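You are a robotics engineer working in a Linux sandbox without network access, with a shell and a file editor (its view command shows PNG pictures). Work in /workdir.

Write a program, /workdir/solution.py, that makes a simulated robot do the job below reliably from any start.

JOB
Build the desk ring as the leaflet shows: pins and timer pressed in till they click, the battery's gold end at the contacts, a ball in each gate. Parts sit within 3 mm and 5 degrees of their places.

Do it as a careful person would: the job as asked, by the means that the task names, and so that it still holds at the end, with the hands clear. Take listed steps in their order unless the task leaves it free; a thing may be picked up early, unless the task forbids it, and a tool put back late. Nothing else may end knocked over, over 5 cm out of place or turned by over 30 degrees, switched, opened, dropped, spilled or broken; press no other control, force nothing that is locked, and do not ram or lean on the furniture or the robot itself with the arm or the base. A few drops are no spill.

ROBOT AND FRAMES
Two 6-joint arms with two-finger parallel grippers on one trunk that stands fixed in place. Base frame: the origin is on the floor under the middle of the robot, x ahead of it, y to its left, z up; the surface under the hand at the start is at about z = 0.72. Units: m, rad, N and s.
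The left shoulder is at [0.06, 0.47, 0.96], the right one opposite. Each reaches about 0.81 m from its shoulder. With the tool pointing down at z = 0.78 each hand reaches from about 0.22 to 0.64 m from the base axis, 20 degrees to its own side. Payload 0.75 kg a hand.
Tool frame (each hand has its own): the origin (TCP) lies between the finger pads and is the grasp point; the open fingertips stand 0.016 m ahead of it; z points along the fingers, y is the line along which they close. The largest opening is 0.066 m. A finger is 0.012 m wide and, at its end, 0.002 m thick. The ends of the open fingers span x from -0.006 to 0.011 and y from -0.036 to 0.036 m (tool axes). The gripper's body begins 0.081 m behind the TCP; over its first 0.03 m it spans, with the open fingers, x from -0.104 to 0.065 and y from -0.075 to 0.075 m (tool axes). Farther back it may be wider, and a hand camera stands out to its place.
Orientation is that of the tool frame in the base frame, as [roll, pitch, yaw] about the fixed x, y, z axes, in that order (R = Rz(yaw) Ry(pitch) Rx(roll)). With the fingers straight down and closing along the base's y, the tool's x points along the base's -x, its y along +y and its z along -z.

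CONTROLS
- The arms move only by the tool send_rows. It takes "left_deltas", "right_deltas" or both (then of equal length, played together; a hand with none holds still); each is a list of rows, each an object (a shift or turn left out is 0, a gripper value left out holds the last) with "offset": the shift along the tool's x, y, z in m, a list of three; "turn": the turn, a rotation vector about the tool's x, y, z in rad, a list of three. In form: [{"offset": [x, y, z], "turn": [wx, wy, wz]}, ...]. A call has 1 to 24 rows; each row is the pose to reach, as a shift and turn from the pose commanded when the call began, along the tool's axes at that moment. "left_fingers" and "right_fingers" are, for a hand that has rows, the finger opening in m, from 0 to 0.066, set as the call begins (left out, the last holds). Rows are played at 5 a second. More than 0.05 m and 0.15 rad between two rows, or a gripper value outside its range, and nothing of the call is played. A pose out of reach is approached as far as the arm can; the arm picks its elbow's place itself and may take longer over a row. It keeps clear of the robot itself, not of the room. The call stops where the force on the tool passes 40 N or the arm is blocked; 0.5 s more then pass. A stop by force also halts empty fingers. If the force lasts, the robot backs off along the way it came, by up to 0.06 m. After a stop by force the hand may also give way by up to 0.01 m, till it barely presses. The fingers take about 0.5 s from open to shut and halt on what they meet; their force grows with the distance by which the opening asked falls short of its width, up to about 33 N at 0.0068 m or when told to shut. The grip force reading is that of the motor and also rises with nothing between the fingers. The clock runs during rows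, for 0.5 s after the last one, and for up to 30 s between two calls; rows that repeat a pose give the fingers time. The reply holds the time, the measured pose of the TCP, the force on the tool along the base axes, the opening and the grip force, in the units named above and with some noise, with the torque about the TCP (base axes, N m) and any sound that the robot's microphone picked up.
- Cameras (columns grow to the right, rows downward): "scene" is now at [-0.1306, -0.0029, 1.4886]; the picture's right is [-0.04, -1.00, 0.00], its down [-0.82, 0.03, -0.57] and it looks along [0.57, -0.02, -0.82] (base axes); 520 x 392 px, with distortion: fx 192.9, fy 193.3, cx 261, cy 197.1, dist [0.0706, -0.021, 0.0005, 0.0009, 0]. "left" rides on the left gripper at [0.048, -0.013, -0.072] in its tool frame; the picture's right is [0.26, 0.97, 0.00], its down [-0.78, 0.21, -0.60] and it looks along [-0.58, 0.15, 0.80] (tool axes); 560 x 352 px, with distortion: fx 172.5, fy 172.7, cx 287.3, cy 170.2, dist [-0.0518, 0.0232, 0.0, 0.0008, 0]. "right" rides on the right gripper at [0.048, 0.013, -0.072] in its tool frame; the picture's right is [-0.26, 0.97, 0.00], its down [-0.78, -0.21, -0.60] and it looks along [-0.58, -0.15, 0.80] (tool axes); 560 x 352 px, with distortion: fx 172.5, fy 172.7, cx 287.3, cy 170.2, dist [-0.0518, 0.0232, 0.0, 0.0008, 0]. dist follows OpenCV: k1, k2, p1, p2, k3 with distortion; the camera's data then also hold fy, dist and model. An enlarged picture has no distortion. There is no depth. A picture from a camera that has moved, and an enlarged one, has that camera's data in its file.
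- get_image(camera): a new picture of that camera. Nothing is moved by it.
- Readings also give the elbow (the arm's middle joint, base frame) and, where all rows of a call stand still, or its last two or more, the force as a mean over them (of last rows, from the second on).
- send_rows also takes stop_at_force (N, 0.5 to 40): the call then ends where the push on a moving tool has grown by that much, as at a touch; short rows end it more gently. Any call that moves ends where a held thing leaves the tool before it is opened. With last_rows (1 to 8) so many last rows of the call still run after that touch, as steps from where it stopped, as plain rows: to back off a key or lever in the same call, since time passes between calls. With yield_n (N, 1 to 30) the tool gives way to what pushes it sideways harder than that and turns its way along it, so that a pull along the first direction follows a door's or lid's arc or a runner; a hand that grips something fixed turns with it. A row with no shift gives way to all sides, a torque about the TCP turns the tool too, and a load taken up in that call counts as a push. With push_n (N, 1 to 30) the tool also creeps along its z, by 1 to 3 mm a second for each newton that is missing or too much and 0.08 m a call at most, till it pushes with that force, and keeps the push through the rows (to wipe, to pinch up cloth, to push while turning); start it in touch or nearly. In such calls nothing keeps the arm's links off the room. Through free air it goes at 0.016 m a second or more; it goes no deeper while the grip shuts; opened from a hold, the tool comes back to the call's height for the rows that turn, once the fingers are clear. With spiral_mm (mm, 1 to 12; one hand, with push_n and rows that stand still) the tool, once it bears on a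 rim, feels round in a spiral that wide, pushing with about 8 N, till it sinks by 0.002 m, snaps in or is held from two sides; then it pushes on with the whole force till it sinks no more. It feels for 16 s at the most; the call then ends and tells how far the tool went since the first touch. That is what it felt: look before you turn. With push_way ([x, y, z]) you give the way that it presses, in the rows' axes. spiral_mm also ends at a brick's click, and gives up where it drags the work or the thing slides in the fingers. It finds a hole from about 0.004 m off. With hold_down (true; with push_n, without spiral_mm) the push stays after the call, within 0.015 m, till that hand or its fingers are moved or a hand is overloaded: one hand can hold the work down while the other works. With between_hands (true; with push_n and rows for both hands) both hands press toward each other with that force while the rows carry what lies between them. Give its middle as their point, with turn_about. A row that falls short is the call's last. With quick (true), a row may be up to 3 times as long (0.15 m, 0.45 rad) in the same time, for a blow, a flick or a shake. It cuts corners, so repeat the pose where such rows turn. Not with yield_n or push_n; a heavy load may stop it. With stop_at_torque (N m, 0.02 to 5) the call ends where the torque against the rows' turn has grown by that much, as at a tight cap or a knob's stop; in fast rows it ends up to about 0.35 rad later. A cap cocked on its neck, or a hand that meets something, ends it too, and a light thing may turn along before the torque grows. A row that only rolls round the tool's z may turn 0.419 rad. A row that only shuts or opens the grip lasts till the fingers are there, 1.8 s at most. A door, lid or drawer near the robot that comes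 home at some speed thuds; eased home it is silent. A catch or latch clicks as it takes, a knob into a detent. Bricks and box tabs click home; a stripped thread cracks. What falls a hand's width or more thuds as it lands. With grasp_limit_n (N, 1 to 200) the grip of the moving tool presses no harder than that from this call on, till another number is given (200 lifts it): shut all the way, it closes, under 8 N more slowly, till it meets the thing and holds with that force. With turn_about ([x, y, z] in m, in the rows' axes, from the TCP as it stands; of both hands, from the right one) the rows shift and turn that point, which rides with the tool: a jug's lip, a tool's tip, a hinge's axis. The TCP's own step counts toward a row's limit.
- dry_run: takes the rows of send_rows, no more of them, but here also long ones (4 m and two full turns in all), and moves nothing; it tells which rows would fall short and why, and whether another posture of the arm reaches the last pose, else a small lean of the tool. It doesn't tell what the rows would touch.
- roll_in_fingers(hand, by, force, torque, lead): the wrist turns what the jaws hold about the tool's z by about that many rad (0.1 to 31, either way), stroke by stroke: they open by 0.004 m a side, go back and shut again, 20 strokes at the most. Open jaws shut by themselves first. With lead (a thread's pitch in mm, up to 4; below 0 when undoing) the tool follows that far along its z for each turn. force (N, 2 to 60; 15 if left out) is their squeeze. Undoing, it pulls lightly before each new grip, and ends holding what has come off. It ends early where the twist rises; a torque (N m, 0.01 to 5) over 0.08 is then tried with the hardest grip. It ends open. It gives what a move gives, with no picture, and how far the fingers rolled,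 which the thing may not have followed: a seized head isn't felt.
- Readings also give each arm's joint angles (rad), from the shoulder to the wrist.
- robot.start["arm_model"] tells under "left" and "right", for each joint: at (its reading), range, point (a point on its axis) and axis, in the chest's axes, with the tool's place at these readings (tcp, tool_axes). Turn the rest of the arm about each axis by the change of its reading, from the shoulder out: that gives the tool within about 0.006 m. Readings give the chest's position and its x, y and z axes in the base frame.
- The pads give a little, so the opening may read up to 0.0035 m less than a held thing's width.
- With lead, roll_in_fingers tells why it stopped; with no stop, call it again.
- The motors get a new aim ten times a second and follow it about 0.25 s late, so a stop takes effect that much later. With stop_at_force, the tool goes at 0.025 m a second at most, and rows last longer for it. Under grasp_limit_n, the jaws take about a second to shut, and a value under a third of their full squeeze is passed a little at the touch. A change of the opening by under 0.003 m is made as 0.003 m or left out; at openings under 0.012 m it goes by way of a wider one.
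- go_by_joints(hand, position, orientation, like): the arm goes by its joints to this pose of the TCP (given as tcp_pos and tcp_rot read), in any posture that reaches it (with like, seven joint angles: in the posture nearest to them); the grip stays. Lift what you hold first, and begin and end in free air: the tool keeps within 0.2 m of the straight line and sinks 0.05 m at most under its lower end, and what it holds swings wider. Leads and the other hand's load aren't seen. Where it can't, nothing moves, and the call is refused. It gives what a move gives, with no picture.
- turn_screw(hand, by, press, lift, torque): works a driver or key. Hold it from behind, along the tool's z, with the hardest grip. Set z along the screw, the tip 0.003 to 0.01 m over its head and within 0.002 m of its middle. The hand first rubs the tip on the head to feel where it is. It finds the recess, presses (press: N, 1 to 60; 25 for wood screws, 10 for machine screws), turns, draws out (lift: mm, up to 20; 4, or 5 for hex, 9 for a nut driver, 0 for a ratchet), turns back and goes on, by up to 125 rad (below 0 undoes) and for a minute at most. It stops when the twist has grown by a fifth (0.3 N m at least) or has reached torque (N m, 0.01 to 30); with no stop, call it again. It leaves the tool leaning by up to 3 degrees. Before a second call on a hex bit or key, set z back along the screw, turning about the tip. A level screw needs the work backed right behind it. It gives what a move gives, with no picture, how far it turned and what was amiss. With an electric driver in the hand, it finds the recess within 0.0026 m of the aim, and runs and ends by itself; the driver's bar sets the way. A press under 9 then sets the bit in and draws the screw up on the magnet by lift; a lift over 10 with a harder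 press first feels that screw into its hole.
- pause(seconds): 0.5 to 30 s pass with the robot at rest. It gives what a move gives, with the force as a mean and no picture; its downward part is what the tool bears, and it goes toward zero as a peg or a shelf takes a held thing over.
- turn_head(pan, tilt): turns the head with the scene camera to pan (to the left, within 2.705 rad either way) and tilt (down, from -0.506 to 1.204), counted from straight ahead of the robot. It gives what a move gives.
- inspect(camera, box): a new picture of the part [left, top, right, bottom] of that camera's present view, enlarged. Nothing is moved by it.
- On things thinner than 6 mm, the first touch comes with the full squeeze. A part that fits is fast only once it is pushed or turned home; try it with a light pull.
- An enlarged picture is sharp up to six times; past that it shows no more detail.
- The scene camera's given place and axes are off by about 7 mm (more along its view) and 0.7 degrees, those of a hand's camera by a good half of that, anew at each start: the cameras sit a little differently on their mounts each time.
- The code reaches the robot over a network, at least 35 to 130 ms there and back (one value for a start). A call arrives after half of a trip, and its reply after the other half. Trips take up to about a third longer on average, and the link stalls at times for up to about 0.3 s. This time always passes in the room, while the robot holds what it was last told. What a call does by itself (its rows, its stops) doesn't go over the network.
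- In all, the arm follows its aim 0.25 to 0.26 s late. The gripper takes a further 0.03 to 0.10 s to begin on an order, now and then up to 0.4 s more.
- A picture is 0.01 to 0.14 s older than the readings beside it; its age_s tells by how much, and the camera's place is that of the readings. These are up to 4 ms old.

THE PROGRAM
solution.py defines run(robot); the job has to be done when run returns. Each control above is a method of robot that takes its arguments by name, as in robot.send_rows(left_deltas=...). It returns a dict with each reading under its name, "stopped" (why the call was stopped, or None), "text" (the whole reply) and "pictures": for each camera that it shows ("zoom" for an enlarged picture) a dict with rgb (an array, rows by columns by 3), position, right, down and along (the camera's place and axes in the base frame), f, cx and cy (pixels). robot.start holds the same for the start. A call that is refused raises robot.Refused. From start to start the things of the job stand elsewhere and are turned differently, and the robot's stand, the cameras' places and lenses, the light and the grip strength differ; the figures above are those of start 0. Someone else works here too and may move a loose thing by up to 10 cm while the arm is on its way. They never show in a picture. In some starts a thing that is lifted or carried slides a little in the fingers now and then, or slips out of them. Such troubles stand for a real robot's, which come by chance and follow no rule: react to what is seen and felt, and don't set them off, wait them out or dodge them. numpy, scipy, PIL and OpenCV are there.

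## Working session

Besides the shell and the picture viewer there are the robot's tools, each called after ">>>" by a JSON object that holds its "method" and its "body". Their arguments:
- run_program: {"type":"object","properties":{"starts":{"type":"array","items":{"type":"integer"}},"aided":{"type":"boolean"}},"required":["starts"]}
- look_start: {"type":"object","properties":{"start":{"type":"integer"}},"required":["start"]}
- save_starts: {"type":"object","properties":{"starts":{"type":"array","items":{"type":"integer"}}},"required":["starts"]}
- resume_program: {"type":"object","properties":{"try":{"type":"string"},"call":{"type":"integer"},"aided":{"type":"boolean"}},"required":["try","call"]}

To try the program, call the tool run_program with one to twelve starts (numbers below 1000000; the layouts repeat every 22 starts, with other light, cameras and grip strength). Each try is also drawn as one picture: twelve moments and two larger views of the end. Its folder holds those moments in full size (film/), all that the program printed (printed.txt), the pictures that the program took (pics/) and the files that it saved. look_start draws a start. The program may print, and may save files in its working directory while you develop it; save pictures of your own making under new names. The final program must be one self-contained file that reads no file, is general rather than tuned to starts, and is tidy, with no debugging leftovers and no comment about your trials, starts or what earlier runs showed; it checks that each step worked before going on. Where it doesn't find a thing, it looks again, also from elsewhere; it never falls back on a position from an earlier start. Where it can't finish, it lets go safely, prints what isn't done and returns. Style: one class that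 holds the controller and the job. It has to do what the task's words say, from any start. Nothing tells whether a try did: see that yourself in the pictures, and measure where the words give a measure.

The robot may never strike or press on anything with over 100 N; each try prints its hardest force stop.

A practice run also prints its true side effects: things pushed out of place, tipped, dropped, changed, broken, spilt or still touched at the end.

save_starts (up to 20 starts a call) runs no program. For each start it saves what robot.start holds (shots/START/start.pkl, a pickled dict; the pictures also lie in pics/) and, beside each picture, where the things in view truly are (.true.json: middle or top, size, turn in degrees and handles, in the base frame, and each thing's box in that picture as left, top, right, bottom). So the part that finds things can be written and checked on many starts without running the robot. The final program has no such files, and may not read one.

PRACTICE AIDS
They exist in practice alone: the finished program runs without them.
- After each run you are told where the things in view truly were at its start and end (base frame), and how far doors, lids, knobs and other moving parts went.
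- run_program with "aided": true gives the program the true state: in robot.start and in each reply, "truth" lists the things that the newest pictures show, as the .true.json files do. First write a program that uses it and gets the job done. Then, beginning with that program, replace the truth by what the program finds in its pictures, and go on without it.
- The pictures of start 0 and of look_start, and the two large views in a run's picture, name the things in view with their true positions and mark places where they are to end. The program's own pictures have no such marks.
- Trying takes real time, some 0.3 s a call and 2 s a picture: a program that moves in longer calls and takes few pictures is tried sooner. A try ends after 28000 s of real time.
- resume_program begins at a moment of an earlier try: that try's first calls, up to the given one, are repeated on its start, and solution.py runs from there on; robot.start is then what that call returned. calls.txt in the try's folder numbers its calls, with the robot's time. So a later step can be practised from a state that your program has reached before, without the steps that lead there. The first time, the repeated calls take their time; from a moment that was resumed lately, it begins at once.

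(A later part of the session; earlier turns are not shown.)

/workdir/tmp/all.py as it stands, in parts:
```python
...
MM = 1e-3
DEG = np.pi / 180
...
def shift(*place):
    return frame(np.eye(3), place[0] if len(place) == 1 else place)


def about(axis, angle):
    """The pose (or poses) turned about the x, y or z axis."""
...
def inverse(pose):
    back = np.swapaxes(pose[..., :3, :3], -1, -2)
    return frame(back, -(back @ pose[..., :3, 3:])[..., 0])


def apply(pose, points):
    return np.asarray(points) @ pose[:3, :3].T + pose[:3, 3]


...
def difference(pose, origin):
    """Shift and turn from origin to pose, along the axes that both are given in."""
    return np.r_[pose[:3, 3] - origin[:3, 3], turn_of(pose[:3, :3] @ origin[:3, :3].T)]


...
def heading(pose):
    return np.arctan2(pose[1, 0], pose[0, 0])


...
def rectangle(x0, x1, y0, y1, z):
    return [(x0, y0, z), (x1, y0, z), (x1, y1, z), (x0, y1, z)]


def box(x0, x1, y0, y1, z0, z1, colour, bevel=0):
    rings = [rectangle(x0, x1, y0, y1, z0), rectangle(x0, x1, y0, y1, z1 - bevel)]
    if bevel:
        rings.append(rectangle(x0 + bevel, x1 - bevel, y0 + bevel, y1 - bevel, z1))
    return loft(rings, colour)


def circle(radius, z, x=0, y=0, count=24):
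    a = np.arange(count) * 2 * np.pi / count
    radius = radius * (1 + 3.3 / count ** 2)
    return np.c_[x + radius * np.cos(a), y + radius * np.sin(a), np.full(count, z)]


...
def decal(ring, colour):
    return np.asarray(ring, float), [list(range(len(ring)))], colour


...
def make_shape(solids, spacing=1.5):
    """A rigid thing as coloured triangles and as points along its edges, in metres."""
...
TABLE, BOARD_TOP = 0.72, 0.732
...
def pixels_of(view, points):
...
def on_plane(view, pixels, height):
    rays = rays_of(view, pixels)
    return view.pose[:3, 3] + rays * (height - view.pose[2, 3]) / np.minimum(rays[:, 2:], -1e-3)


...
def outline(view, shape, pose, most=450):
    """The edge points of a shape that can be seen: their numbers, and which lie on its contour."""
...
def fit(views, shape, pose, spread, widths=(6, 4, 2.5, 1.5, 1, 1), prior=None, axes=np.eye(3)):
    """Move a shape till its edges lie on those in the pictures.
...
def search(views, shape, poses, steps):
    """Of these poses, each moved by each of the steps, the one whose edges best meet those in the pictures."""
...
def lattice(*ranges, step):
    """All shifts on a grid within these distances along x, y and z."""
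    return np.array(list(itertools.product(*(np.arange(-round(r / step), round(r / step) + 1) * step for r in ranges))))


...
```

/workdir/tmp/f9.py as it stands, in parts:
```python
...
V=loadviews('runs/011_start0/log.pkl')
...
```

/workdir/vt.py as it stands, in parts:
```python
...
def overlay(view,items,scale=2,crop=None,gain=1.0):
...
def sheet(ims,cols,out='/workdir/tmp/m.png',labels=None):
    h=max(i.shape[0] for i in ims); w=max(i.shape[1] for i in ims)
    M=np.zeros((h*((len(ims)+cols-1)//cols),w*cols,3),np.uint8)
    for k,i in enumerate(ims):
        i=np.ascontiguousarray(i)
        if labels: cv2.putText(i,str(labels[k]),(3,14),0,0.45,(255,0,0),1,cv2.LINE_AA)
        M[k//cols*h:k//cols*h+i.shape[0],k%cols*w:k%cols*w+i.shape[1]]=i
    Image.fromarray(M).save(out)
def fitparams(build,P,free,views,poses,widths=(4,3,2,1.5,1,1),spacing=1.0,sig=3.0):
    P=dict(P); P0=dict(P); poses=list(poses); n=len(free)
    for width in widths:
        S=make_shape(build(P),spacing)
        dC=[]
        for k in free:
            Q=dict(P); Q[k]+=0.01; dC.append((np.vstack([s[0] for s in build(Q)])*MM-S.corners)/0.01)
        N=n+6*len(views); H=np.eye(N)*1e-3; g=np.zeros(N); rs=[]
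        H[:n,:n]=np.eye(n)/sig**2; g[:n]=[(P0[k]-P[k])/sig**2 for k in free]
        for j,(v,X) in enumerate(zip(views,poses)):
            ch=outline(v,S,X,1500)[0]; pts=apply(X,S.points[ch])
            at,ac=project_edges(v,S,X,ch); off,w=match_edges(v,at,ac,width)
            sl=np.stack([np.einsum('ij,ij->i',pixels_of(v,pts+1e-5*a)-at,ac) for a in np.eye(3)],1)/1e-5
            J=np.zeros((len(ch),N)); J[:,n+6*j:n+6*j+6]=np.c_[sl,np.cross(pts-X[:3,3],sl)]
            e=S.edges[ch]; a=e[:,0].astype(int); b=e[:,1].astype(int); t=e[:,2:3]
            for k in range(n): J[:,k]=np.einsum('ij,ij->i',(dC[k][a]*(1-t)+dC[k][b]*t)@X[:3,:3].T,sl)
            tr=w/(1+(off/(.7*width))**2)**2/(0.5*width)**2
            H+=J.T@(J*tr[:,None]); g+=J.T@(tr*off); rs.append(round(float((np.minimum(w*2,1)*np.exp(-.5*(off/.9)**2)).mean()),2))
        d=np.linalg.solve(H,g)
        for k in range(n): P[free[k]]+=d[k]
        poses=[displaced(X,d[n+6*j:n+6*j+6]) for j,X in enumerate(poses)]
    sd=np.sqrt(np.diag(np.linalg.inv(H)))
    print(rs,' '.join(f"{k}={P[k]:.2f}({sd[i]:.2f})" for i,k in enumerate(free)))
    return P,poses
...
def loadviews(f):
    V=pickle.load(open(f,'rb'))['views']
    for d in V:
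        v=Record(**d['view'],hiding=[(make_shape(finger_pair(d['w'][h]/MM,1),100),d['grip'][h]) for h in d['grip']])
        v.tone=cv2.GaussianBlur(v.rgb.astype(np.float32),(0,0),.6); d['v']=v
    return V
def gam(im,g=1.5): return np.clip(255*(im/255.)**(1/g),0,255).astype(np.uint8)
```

View /workdir/tmp/m.png

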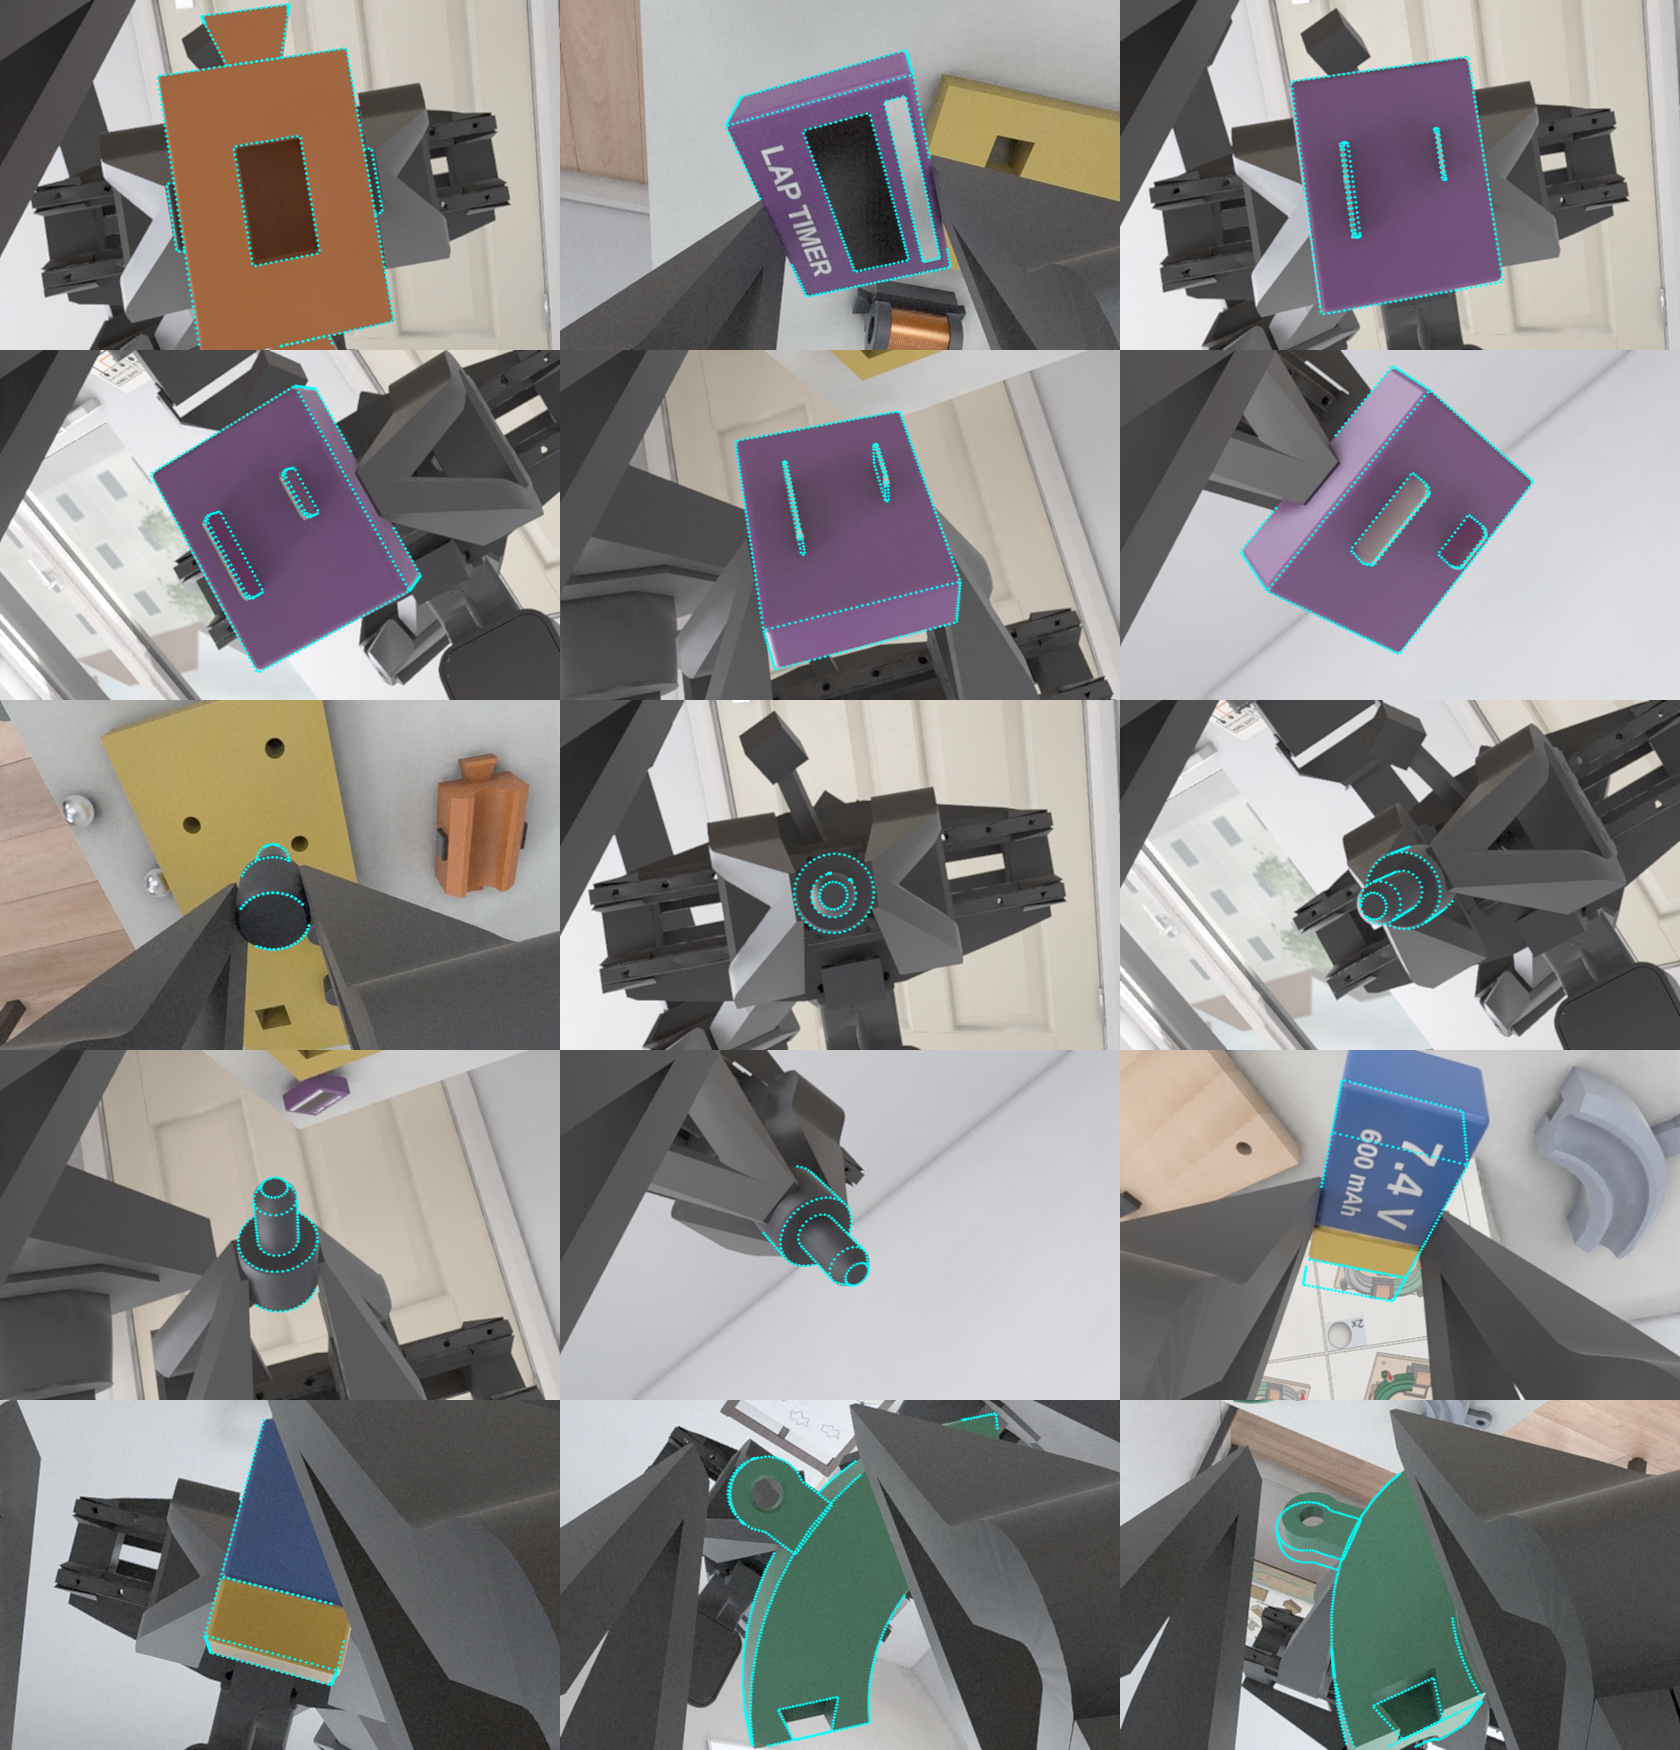

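```bash
cd /workdir; python3 - <<'EOF'
s=open('vt.py').read()
s=s.replace("spacing=1.0,sig=3.0):\n    P=dict(P); P0=dict(P); poses=list(poses)","spacing=1.0,sig=3.0,psd=None):\n    P=dict(P); P0=dict(P); poses=list(poses); pri=list(poses)")
s=s.replace("            ch=outline(v,S,X,1500)[0]","            if psd is not None:\n                i=slice(n+6*j,n+6*j+6); W=np.diag(1/np.array(psd)**2); H[i,i]+=W; g[i]+=W@difference(pri[j],X)\n            ch=outline(v,S,X,1500)[0]")
open('vt.py','w').write(s)
EOF
cat > tmp/f10.py <<'EOF'
exec(open('/workdir/tmp/f9.py').read().split('def run')[0])
def tp(i,name,p): 
    t=min([t for t in V[i]['truth'] if t['name']==name],key=lambda t:np.hypot(*(np.array(t['centre'][:2])-p))); return t,shift(t['centre'][0],t['centre'][1],TABLE)@about('z',t['yaw']*DEG)
def run(build,P,free,idx,cands,psd=(.002,.002,.00005,.001,.001,.03),rng=.004,sig=1.5):
    S=make_shape(build(P),1); poses=[]
    for i in idx:
        X=search([V[i]['v']],S,cands,lattice(rng,rng,0,step=.001)); poses.append(fit([V[i]['v']],S,X,psd).pose)
    P,poses=fitparams(build,P,free,[V[i]['v'] for i in idx],poses,(6,5,4,3,2,1.5,1,1),sig=sig,psd=psd)
    S=make_shape(build(P),1); print([np.round(np.r_[X[:3,3],heading(X)/DEG],4) for X in poses[:3]])
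    return [overlay(V[i]['v'],[(S,X)],1,None,1.5) for i,X in zip(idx,poses)]
I=[]
t,X=tp(56,'battery pack',(.5,.2)); print(t['yaw'])
I+=run(batt,dict(L=24,W=13,H=18,g=13),['L','W','H','g'],[56],[X])
t,X=tp(73,'ring pin',(.58,-.3)); P=dict(t=2.5,r=3.9,tz=3,z=17,R=8,H=33,c=.3)
I+=run(pin,P,list(P),[73,75,77],[X@about('z',a*DEG)@shift(0,0,.008)@about('y',np.pi/2)@shift(0,0,-.0165) for a in range(0,360,6)],(.002,.002,.0003,.03,.03,.03))[:2]
t,X=tp(34,'ring pin',(.416,-.233))
I+=run(pin,P,['H','R'],[34],[X@shift(0,0,.003)])
t,X=tp(23,'lap timer',(.416,-.233))
P=dict(L=23,W=18,z0=7.55,H=23,dx=18.3,d0=-4,d1=9,sx=19.5,s0=12,s1=16.2,b=1,bz=1.5,t0=.3,t=.7,a0=-9,a1=9,ay=8.5,c0=-9,c1=1,cy=-9.4)
I+=run(timer,P,'L W z0 H dx d0 d1 sx s0 s1'.split(),[23],[X]); print(t)
for i in (78,84):
    v=V[i]['v']; print(on_plane(v,{78:[(424,71),(184,143),(365,115),(314,128),(344,164)],84:[(545,32),(248,123),(293,137),(448,94),(391,109)]}[i],.74))
def tray(P):
    o=[box(P['x0'],P['x1'],P['y0'],P['y1'],0,P['H'],'y')]+[decal(circle(P['r'],P['H']+.02,P['px']+k*P['pd'],P['py']),'b') for k in range(4)]
    return o+[decal(circle(P['br'],P['H']+.02,P[k],P['by']),'b') for k in('b0','b1')]+[decal(rectangle(P['s0'],P['s1'],P['s2'],P['s3'],P['H']+.02),'b')]
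pickle.dump(I,open('tmp/I.pkl','wb'))
for i in range(len(V)):
    for t in V[i]['truth'] or []:
        if t['name']=='pin holder': tt=t
print(tt)
sheet(I,3)
EOF
python3 tmp/f10.py
```

```text
-41.0
[0.69] L=25.56(0.31) W=12.46(0.15) H=18.21(1.34) g=13.10(0.16)
[array([  0.5716,   0.1535,   0.72  , -40.4468])]
[0.7, 0.69, 0.69] t=0.82(0.05) r=3.85(0.01) tz=2.74(0.07) z=17.63(0.06) R=7.74(0.02) H=32.91(0.07) c=0.33(0.06)
[array([  0.5658,  -0.3056,   0.7282, -97.4577]), array([ 0.5665, -0.3069,  0.7278, 55.5506]), array([   0.5667,   -0.304 ,    0.7286, -160.4248])]
[0.69] H=31.71(0.17) R=7.92(0.02)
[array([  0.4155,  -0.2326,   0.723 , -89.2614])]Traceback (most recent call last):
  File "/workdir/tmp/f10.py", line 18, in <module>
    t,X=tp(23,'lap timer',(.416,-.233))
        ~~^^^^^^^^^^^^^^^^^^^^^^^^^^^^^
  File "/workdir/tmp/f10.py", line 3, in tp
    t=min([t for t in V[i]['truth'] if t['name']==name],key=lambda t:np.hypot(*(np.array(t['centre'][:2])-p))); return t,shift(t['centre'][0],t['centre'][1],TABLE)@about('z',t['yaw']*DEG)
ValueError: min() iterable argument is empty
```

```bash
cd /workdir; sed -i "s/\[t for t in V\[i\]\['truth'\] if t\['name'\]==name\]/[t for k in (i,i-1,i+1) for t in V[k]['truth'] if t['name']==name]/; s/^print(tt)//; s/if t\['name'\]=='pin holder': tt=t/if t['name']=='pin holder': print(t)/" tmp/f10.py; python3 tmp/f10.py | tail -22 | cut -c1-200 | uniq
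```

```text
-40.0
[0.69] L=25.55(0.31) W=12.45(0.15) H=18.26(1.34) g=13.09(0.16)
[array([  0.5716,   0.1536,   0.72  , -40.4472])]
[0.7, 0.69, 0.69] t=0.82(0.05) r=3.85(0.01) tz=2.74(0.07) z=17.63(0.06) R=7.74(0.02) H=32.91(0.07) c=0.33(0.06)
[array([  0.5658,  -0.3056,   0.7282, -97.4577]), array([ 0.5665, -0.3069,  0.7278, 55.5506]), array([   0.5667,   -0.304 ,    0.7286, -160.4248])]
[0.69] H=31.71(0.17) R=7.92(0.02)
[array([  0.4155,  -0.2326,   0.723 , -89.2614])]Traceback (most recent call last):
  File "/workdir/tmp/f10.py", line 18, in <module>
    t,X=tp(23,'lap timer',(.416,-.233))
        ~~^^^^^^^^^^^^^^^^^^^^^^^^^^^^^
  File "/workdir/tmp/f10.py", line 3, in tp
    t=min([t for k in (i,i-1,i+1) for t in V[k]['truth'] if t['name']==name],key=lambda t:np.hypot(*(np.array(t['centre'][:2])-p))); return t,shift(t['centre'][0],t['centre'][1],TABLE)@about('z',t['yaw']*DEG)
ValueError: min() iterable argument is empty
```

View /workdir/tmp/m.png

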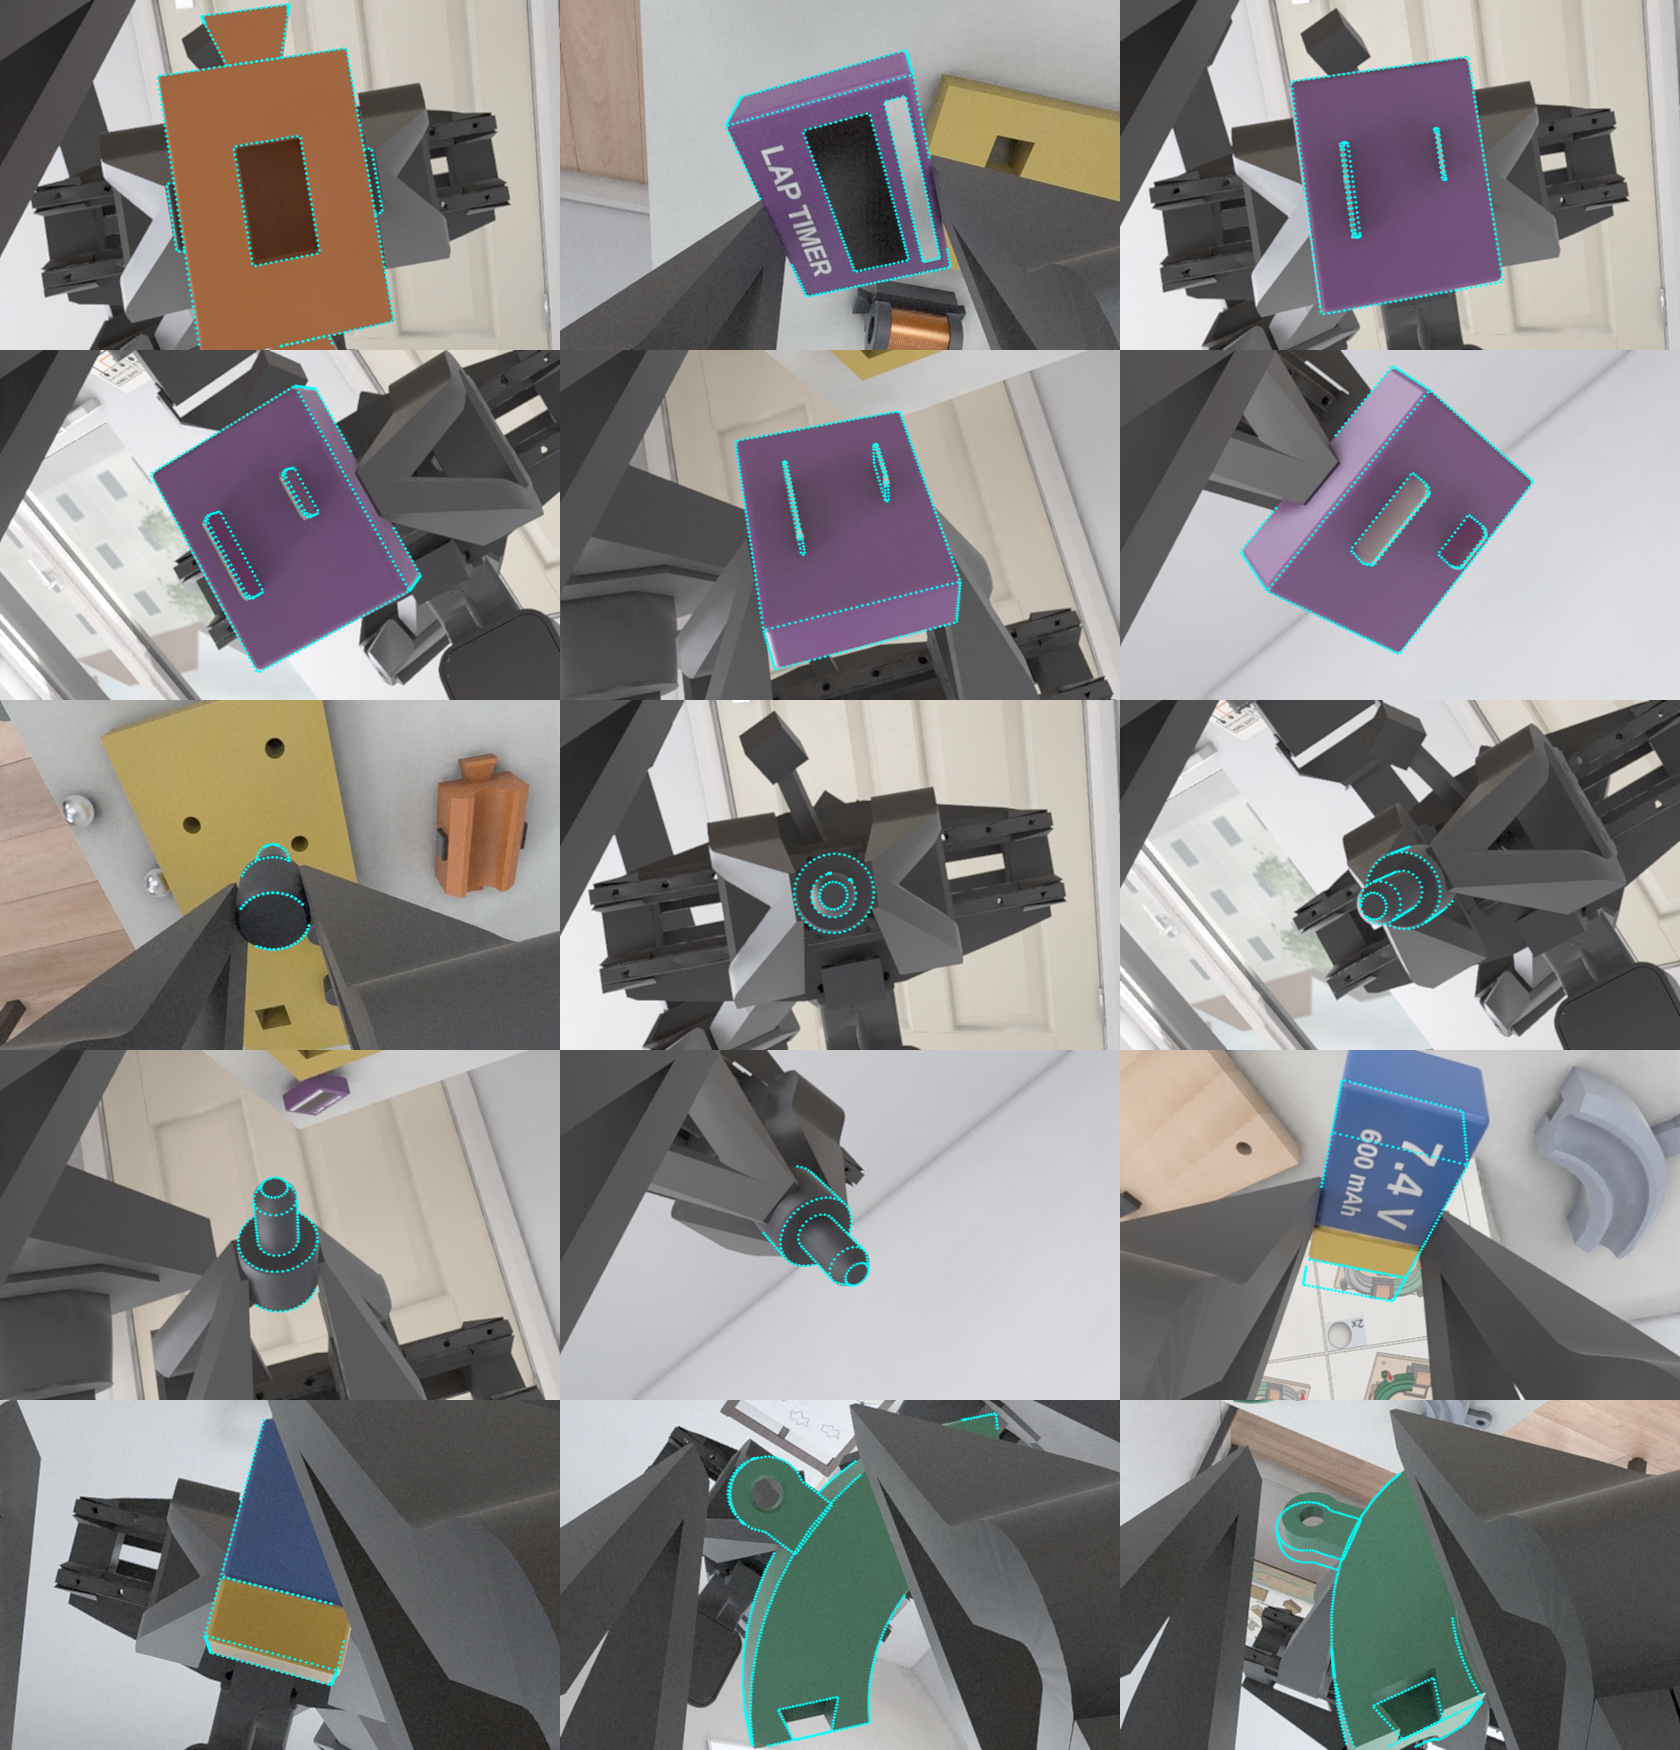

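```bash
cd /workdir; sed -i "s/^t,X=tp(23,'lap timer',(.416,-.233))/X=shift(.344,-.482,TABLE)@about('z',28*DEG)/; s/\[56\],\[X\])/[56],[X,X@HALF_TURN])/" tmp/f10.py; python3 tmp/f10.py | tail -22 | cut -c1-200 | uniq
```

```text
{'name': 'pin holder', 'centre': [0.393, -0.323, 0.73], 'size': [0.23, 0.1, 0.02], 'yaw': -89.0, 'tilt': 0, 'foot_top_z': [0.72, 0.74]}
```

```bash
cd /workdir; python3 tmp/f10.py | cut -c1-200 | uniq | head -24; cat >> tmp/f10.py <<'EOF'
X=shift(.393,-.323,TABLE)@about('z',-89*DEG)
for i,px in((78,[(365,115),(314,128),(344,164)]),(84,[(293,137),(448,94),(391,109)])): print(apply(inverse(X),on_plane(V[i]['v'],px,.74))*1e3)
print(apply(inverse(X),[[.416,-.233,0],[.418,-.329,0],[.419,-.377,0]])*1e3)
EOF
python3 tmp/f10.py | tail -9
```

```text
-40.0
[0.69] L=25.55(0.31) W=12.45(0.15) H=18.26(1.34) g=13.09(0.16)
[array([  0.5716,   0.1536,   0.72  , -40.4472])]
[0.7, 0.69, 0.69] t=0.82(0.05) r=3.85(0.01) tz=2.74(0.07) z=17.63(0.06) R=7.74(0.02) H=32.91(0.07) c=0.33(0.06)
[array([  0.5658,  -0.3056,   0.7282, -97.4577]), array([ 0.5665, -0.3069,  0.7278, 55.5506]), array([   0.5667,   -0.304 ,    0.7286, -160.4248])]
[0.69] H=31.71(0.17) R=7.92(0.02)
[array([  0.4155,  -0.2326,   0.723 , -89.2614])]
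[0.82] L=22.52(0.17) W=17.55(0.13) z0=8.46(1.07) H=21.90(0.98) dx=18.18(0.14) d0=-4.02(0.04) d1=8.66(0.07) sx=19.42(0.16) s0=11.67(0.09) s1=15.60(0.12)
[array([ 0.3415, -0.4822,  0.72  , 28.3339])]
{'name': 'ring pin', 'centre': [0.416, -0.233, 0.74], 'size': [0.016, 0.016, 0.033], 'yaw': -89.0, 'tilt': 0, 'foot_top_z': [0.723, 0.756]}
[[ 0.3395 -0.2124  0.74  ]
 [ 0.3465 -0.4355  0.74  ]
 [ 0.3644 -0.2588  0.74  ]
 [ 0.3651 -0.3062  0.74  ]
 [ 0.4144 -0.2813  0.74  ]]
[[ 0.3389 -0.213   0.74  ]
 [ 0.3442 -0.4358  0.74  ]
 [ 0.3691 -0.3987  0.74  ]
 [ 0.3642 -0.2602  0.74  ]
 [ 0.3651 -0.3069  0.74  ]]
{'name': 'pin holder', 'centre': [0.393, -0.323, 0.73], 'size': [0.23, 0.1, 0.02], 'yaw': -89.0, 'tilt': 0, 'foot_top_z': [0.72, 0.74]}
[[-64.6753 -27.5079  20.    ]
 [-17.2672 -27.6488  20.    ]
 [-41.3137  22.1343  20.    ]]
[[ 75.2247 -25.1787  20.    ]
 [-63.3363 -27.6955  20.    ]
 [-16.6098 -27.6418  20.    ]]
[[ -89.5849   24.5672 -720.    ]
 [   6.4354   24.8915 -720.    ]
 [  54.4455   25.0536 -720.    ]]
```

```bash
cd /workdir; cat > tmp/f11.py <<'EOF'
exec(open('/workdir/vt.py').read())
V=loadviews('runs/011_start0/log.pkl')
B=[box(-28,28,-75,75,-110,-81,'k'),box(36,65,0,26,-90,-66,'k'),box(-104,-28,-24,24,-135,-81,'k'),box(-40,40,-40,40,-200,-110,'k')]
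ims=[]
for i in(36,38,40,42):
    d=V[i]; v=d['v']; v.hiding=[]; G=d['grip']['right']
    im=cv2.resize(gam(v.rgb,1.6),None,fx=3,fy=3,interpolation=cv2.INTER_CUBIC)
    for b,c in zip(B,[(0,255,255),(255,0,255),(255,255,0),(0,255,0)]):
        p=(pixels_of(v,apply(G,b[0]*MM))+.5)*3
        for f in b[1]: cv2.polylines(im,[p[f].astype(int)],True,c,1,cv2.LINE_AA)
    c=(pixels_of(v,apply(G,(0,0,-.09)))*3).astype(int); x=np.clip(c[0]-350,0,1680-700); y=np.clip(c[1]-300,0,1056-600)
    ims.append(im[y:y+600,x:x+700])
sheet(ims,2)
EOF
python3 tmp/f11.py && echo ok
```

```text
ok
```

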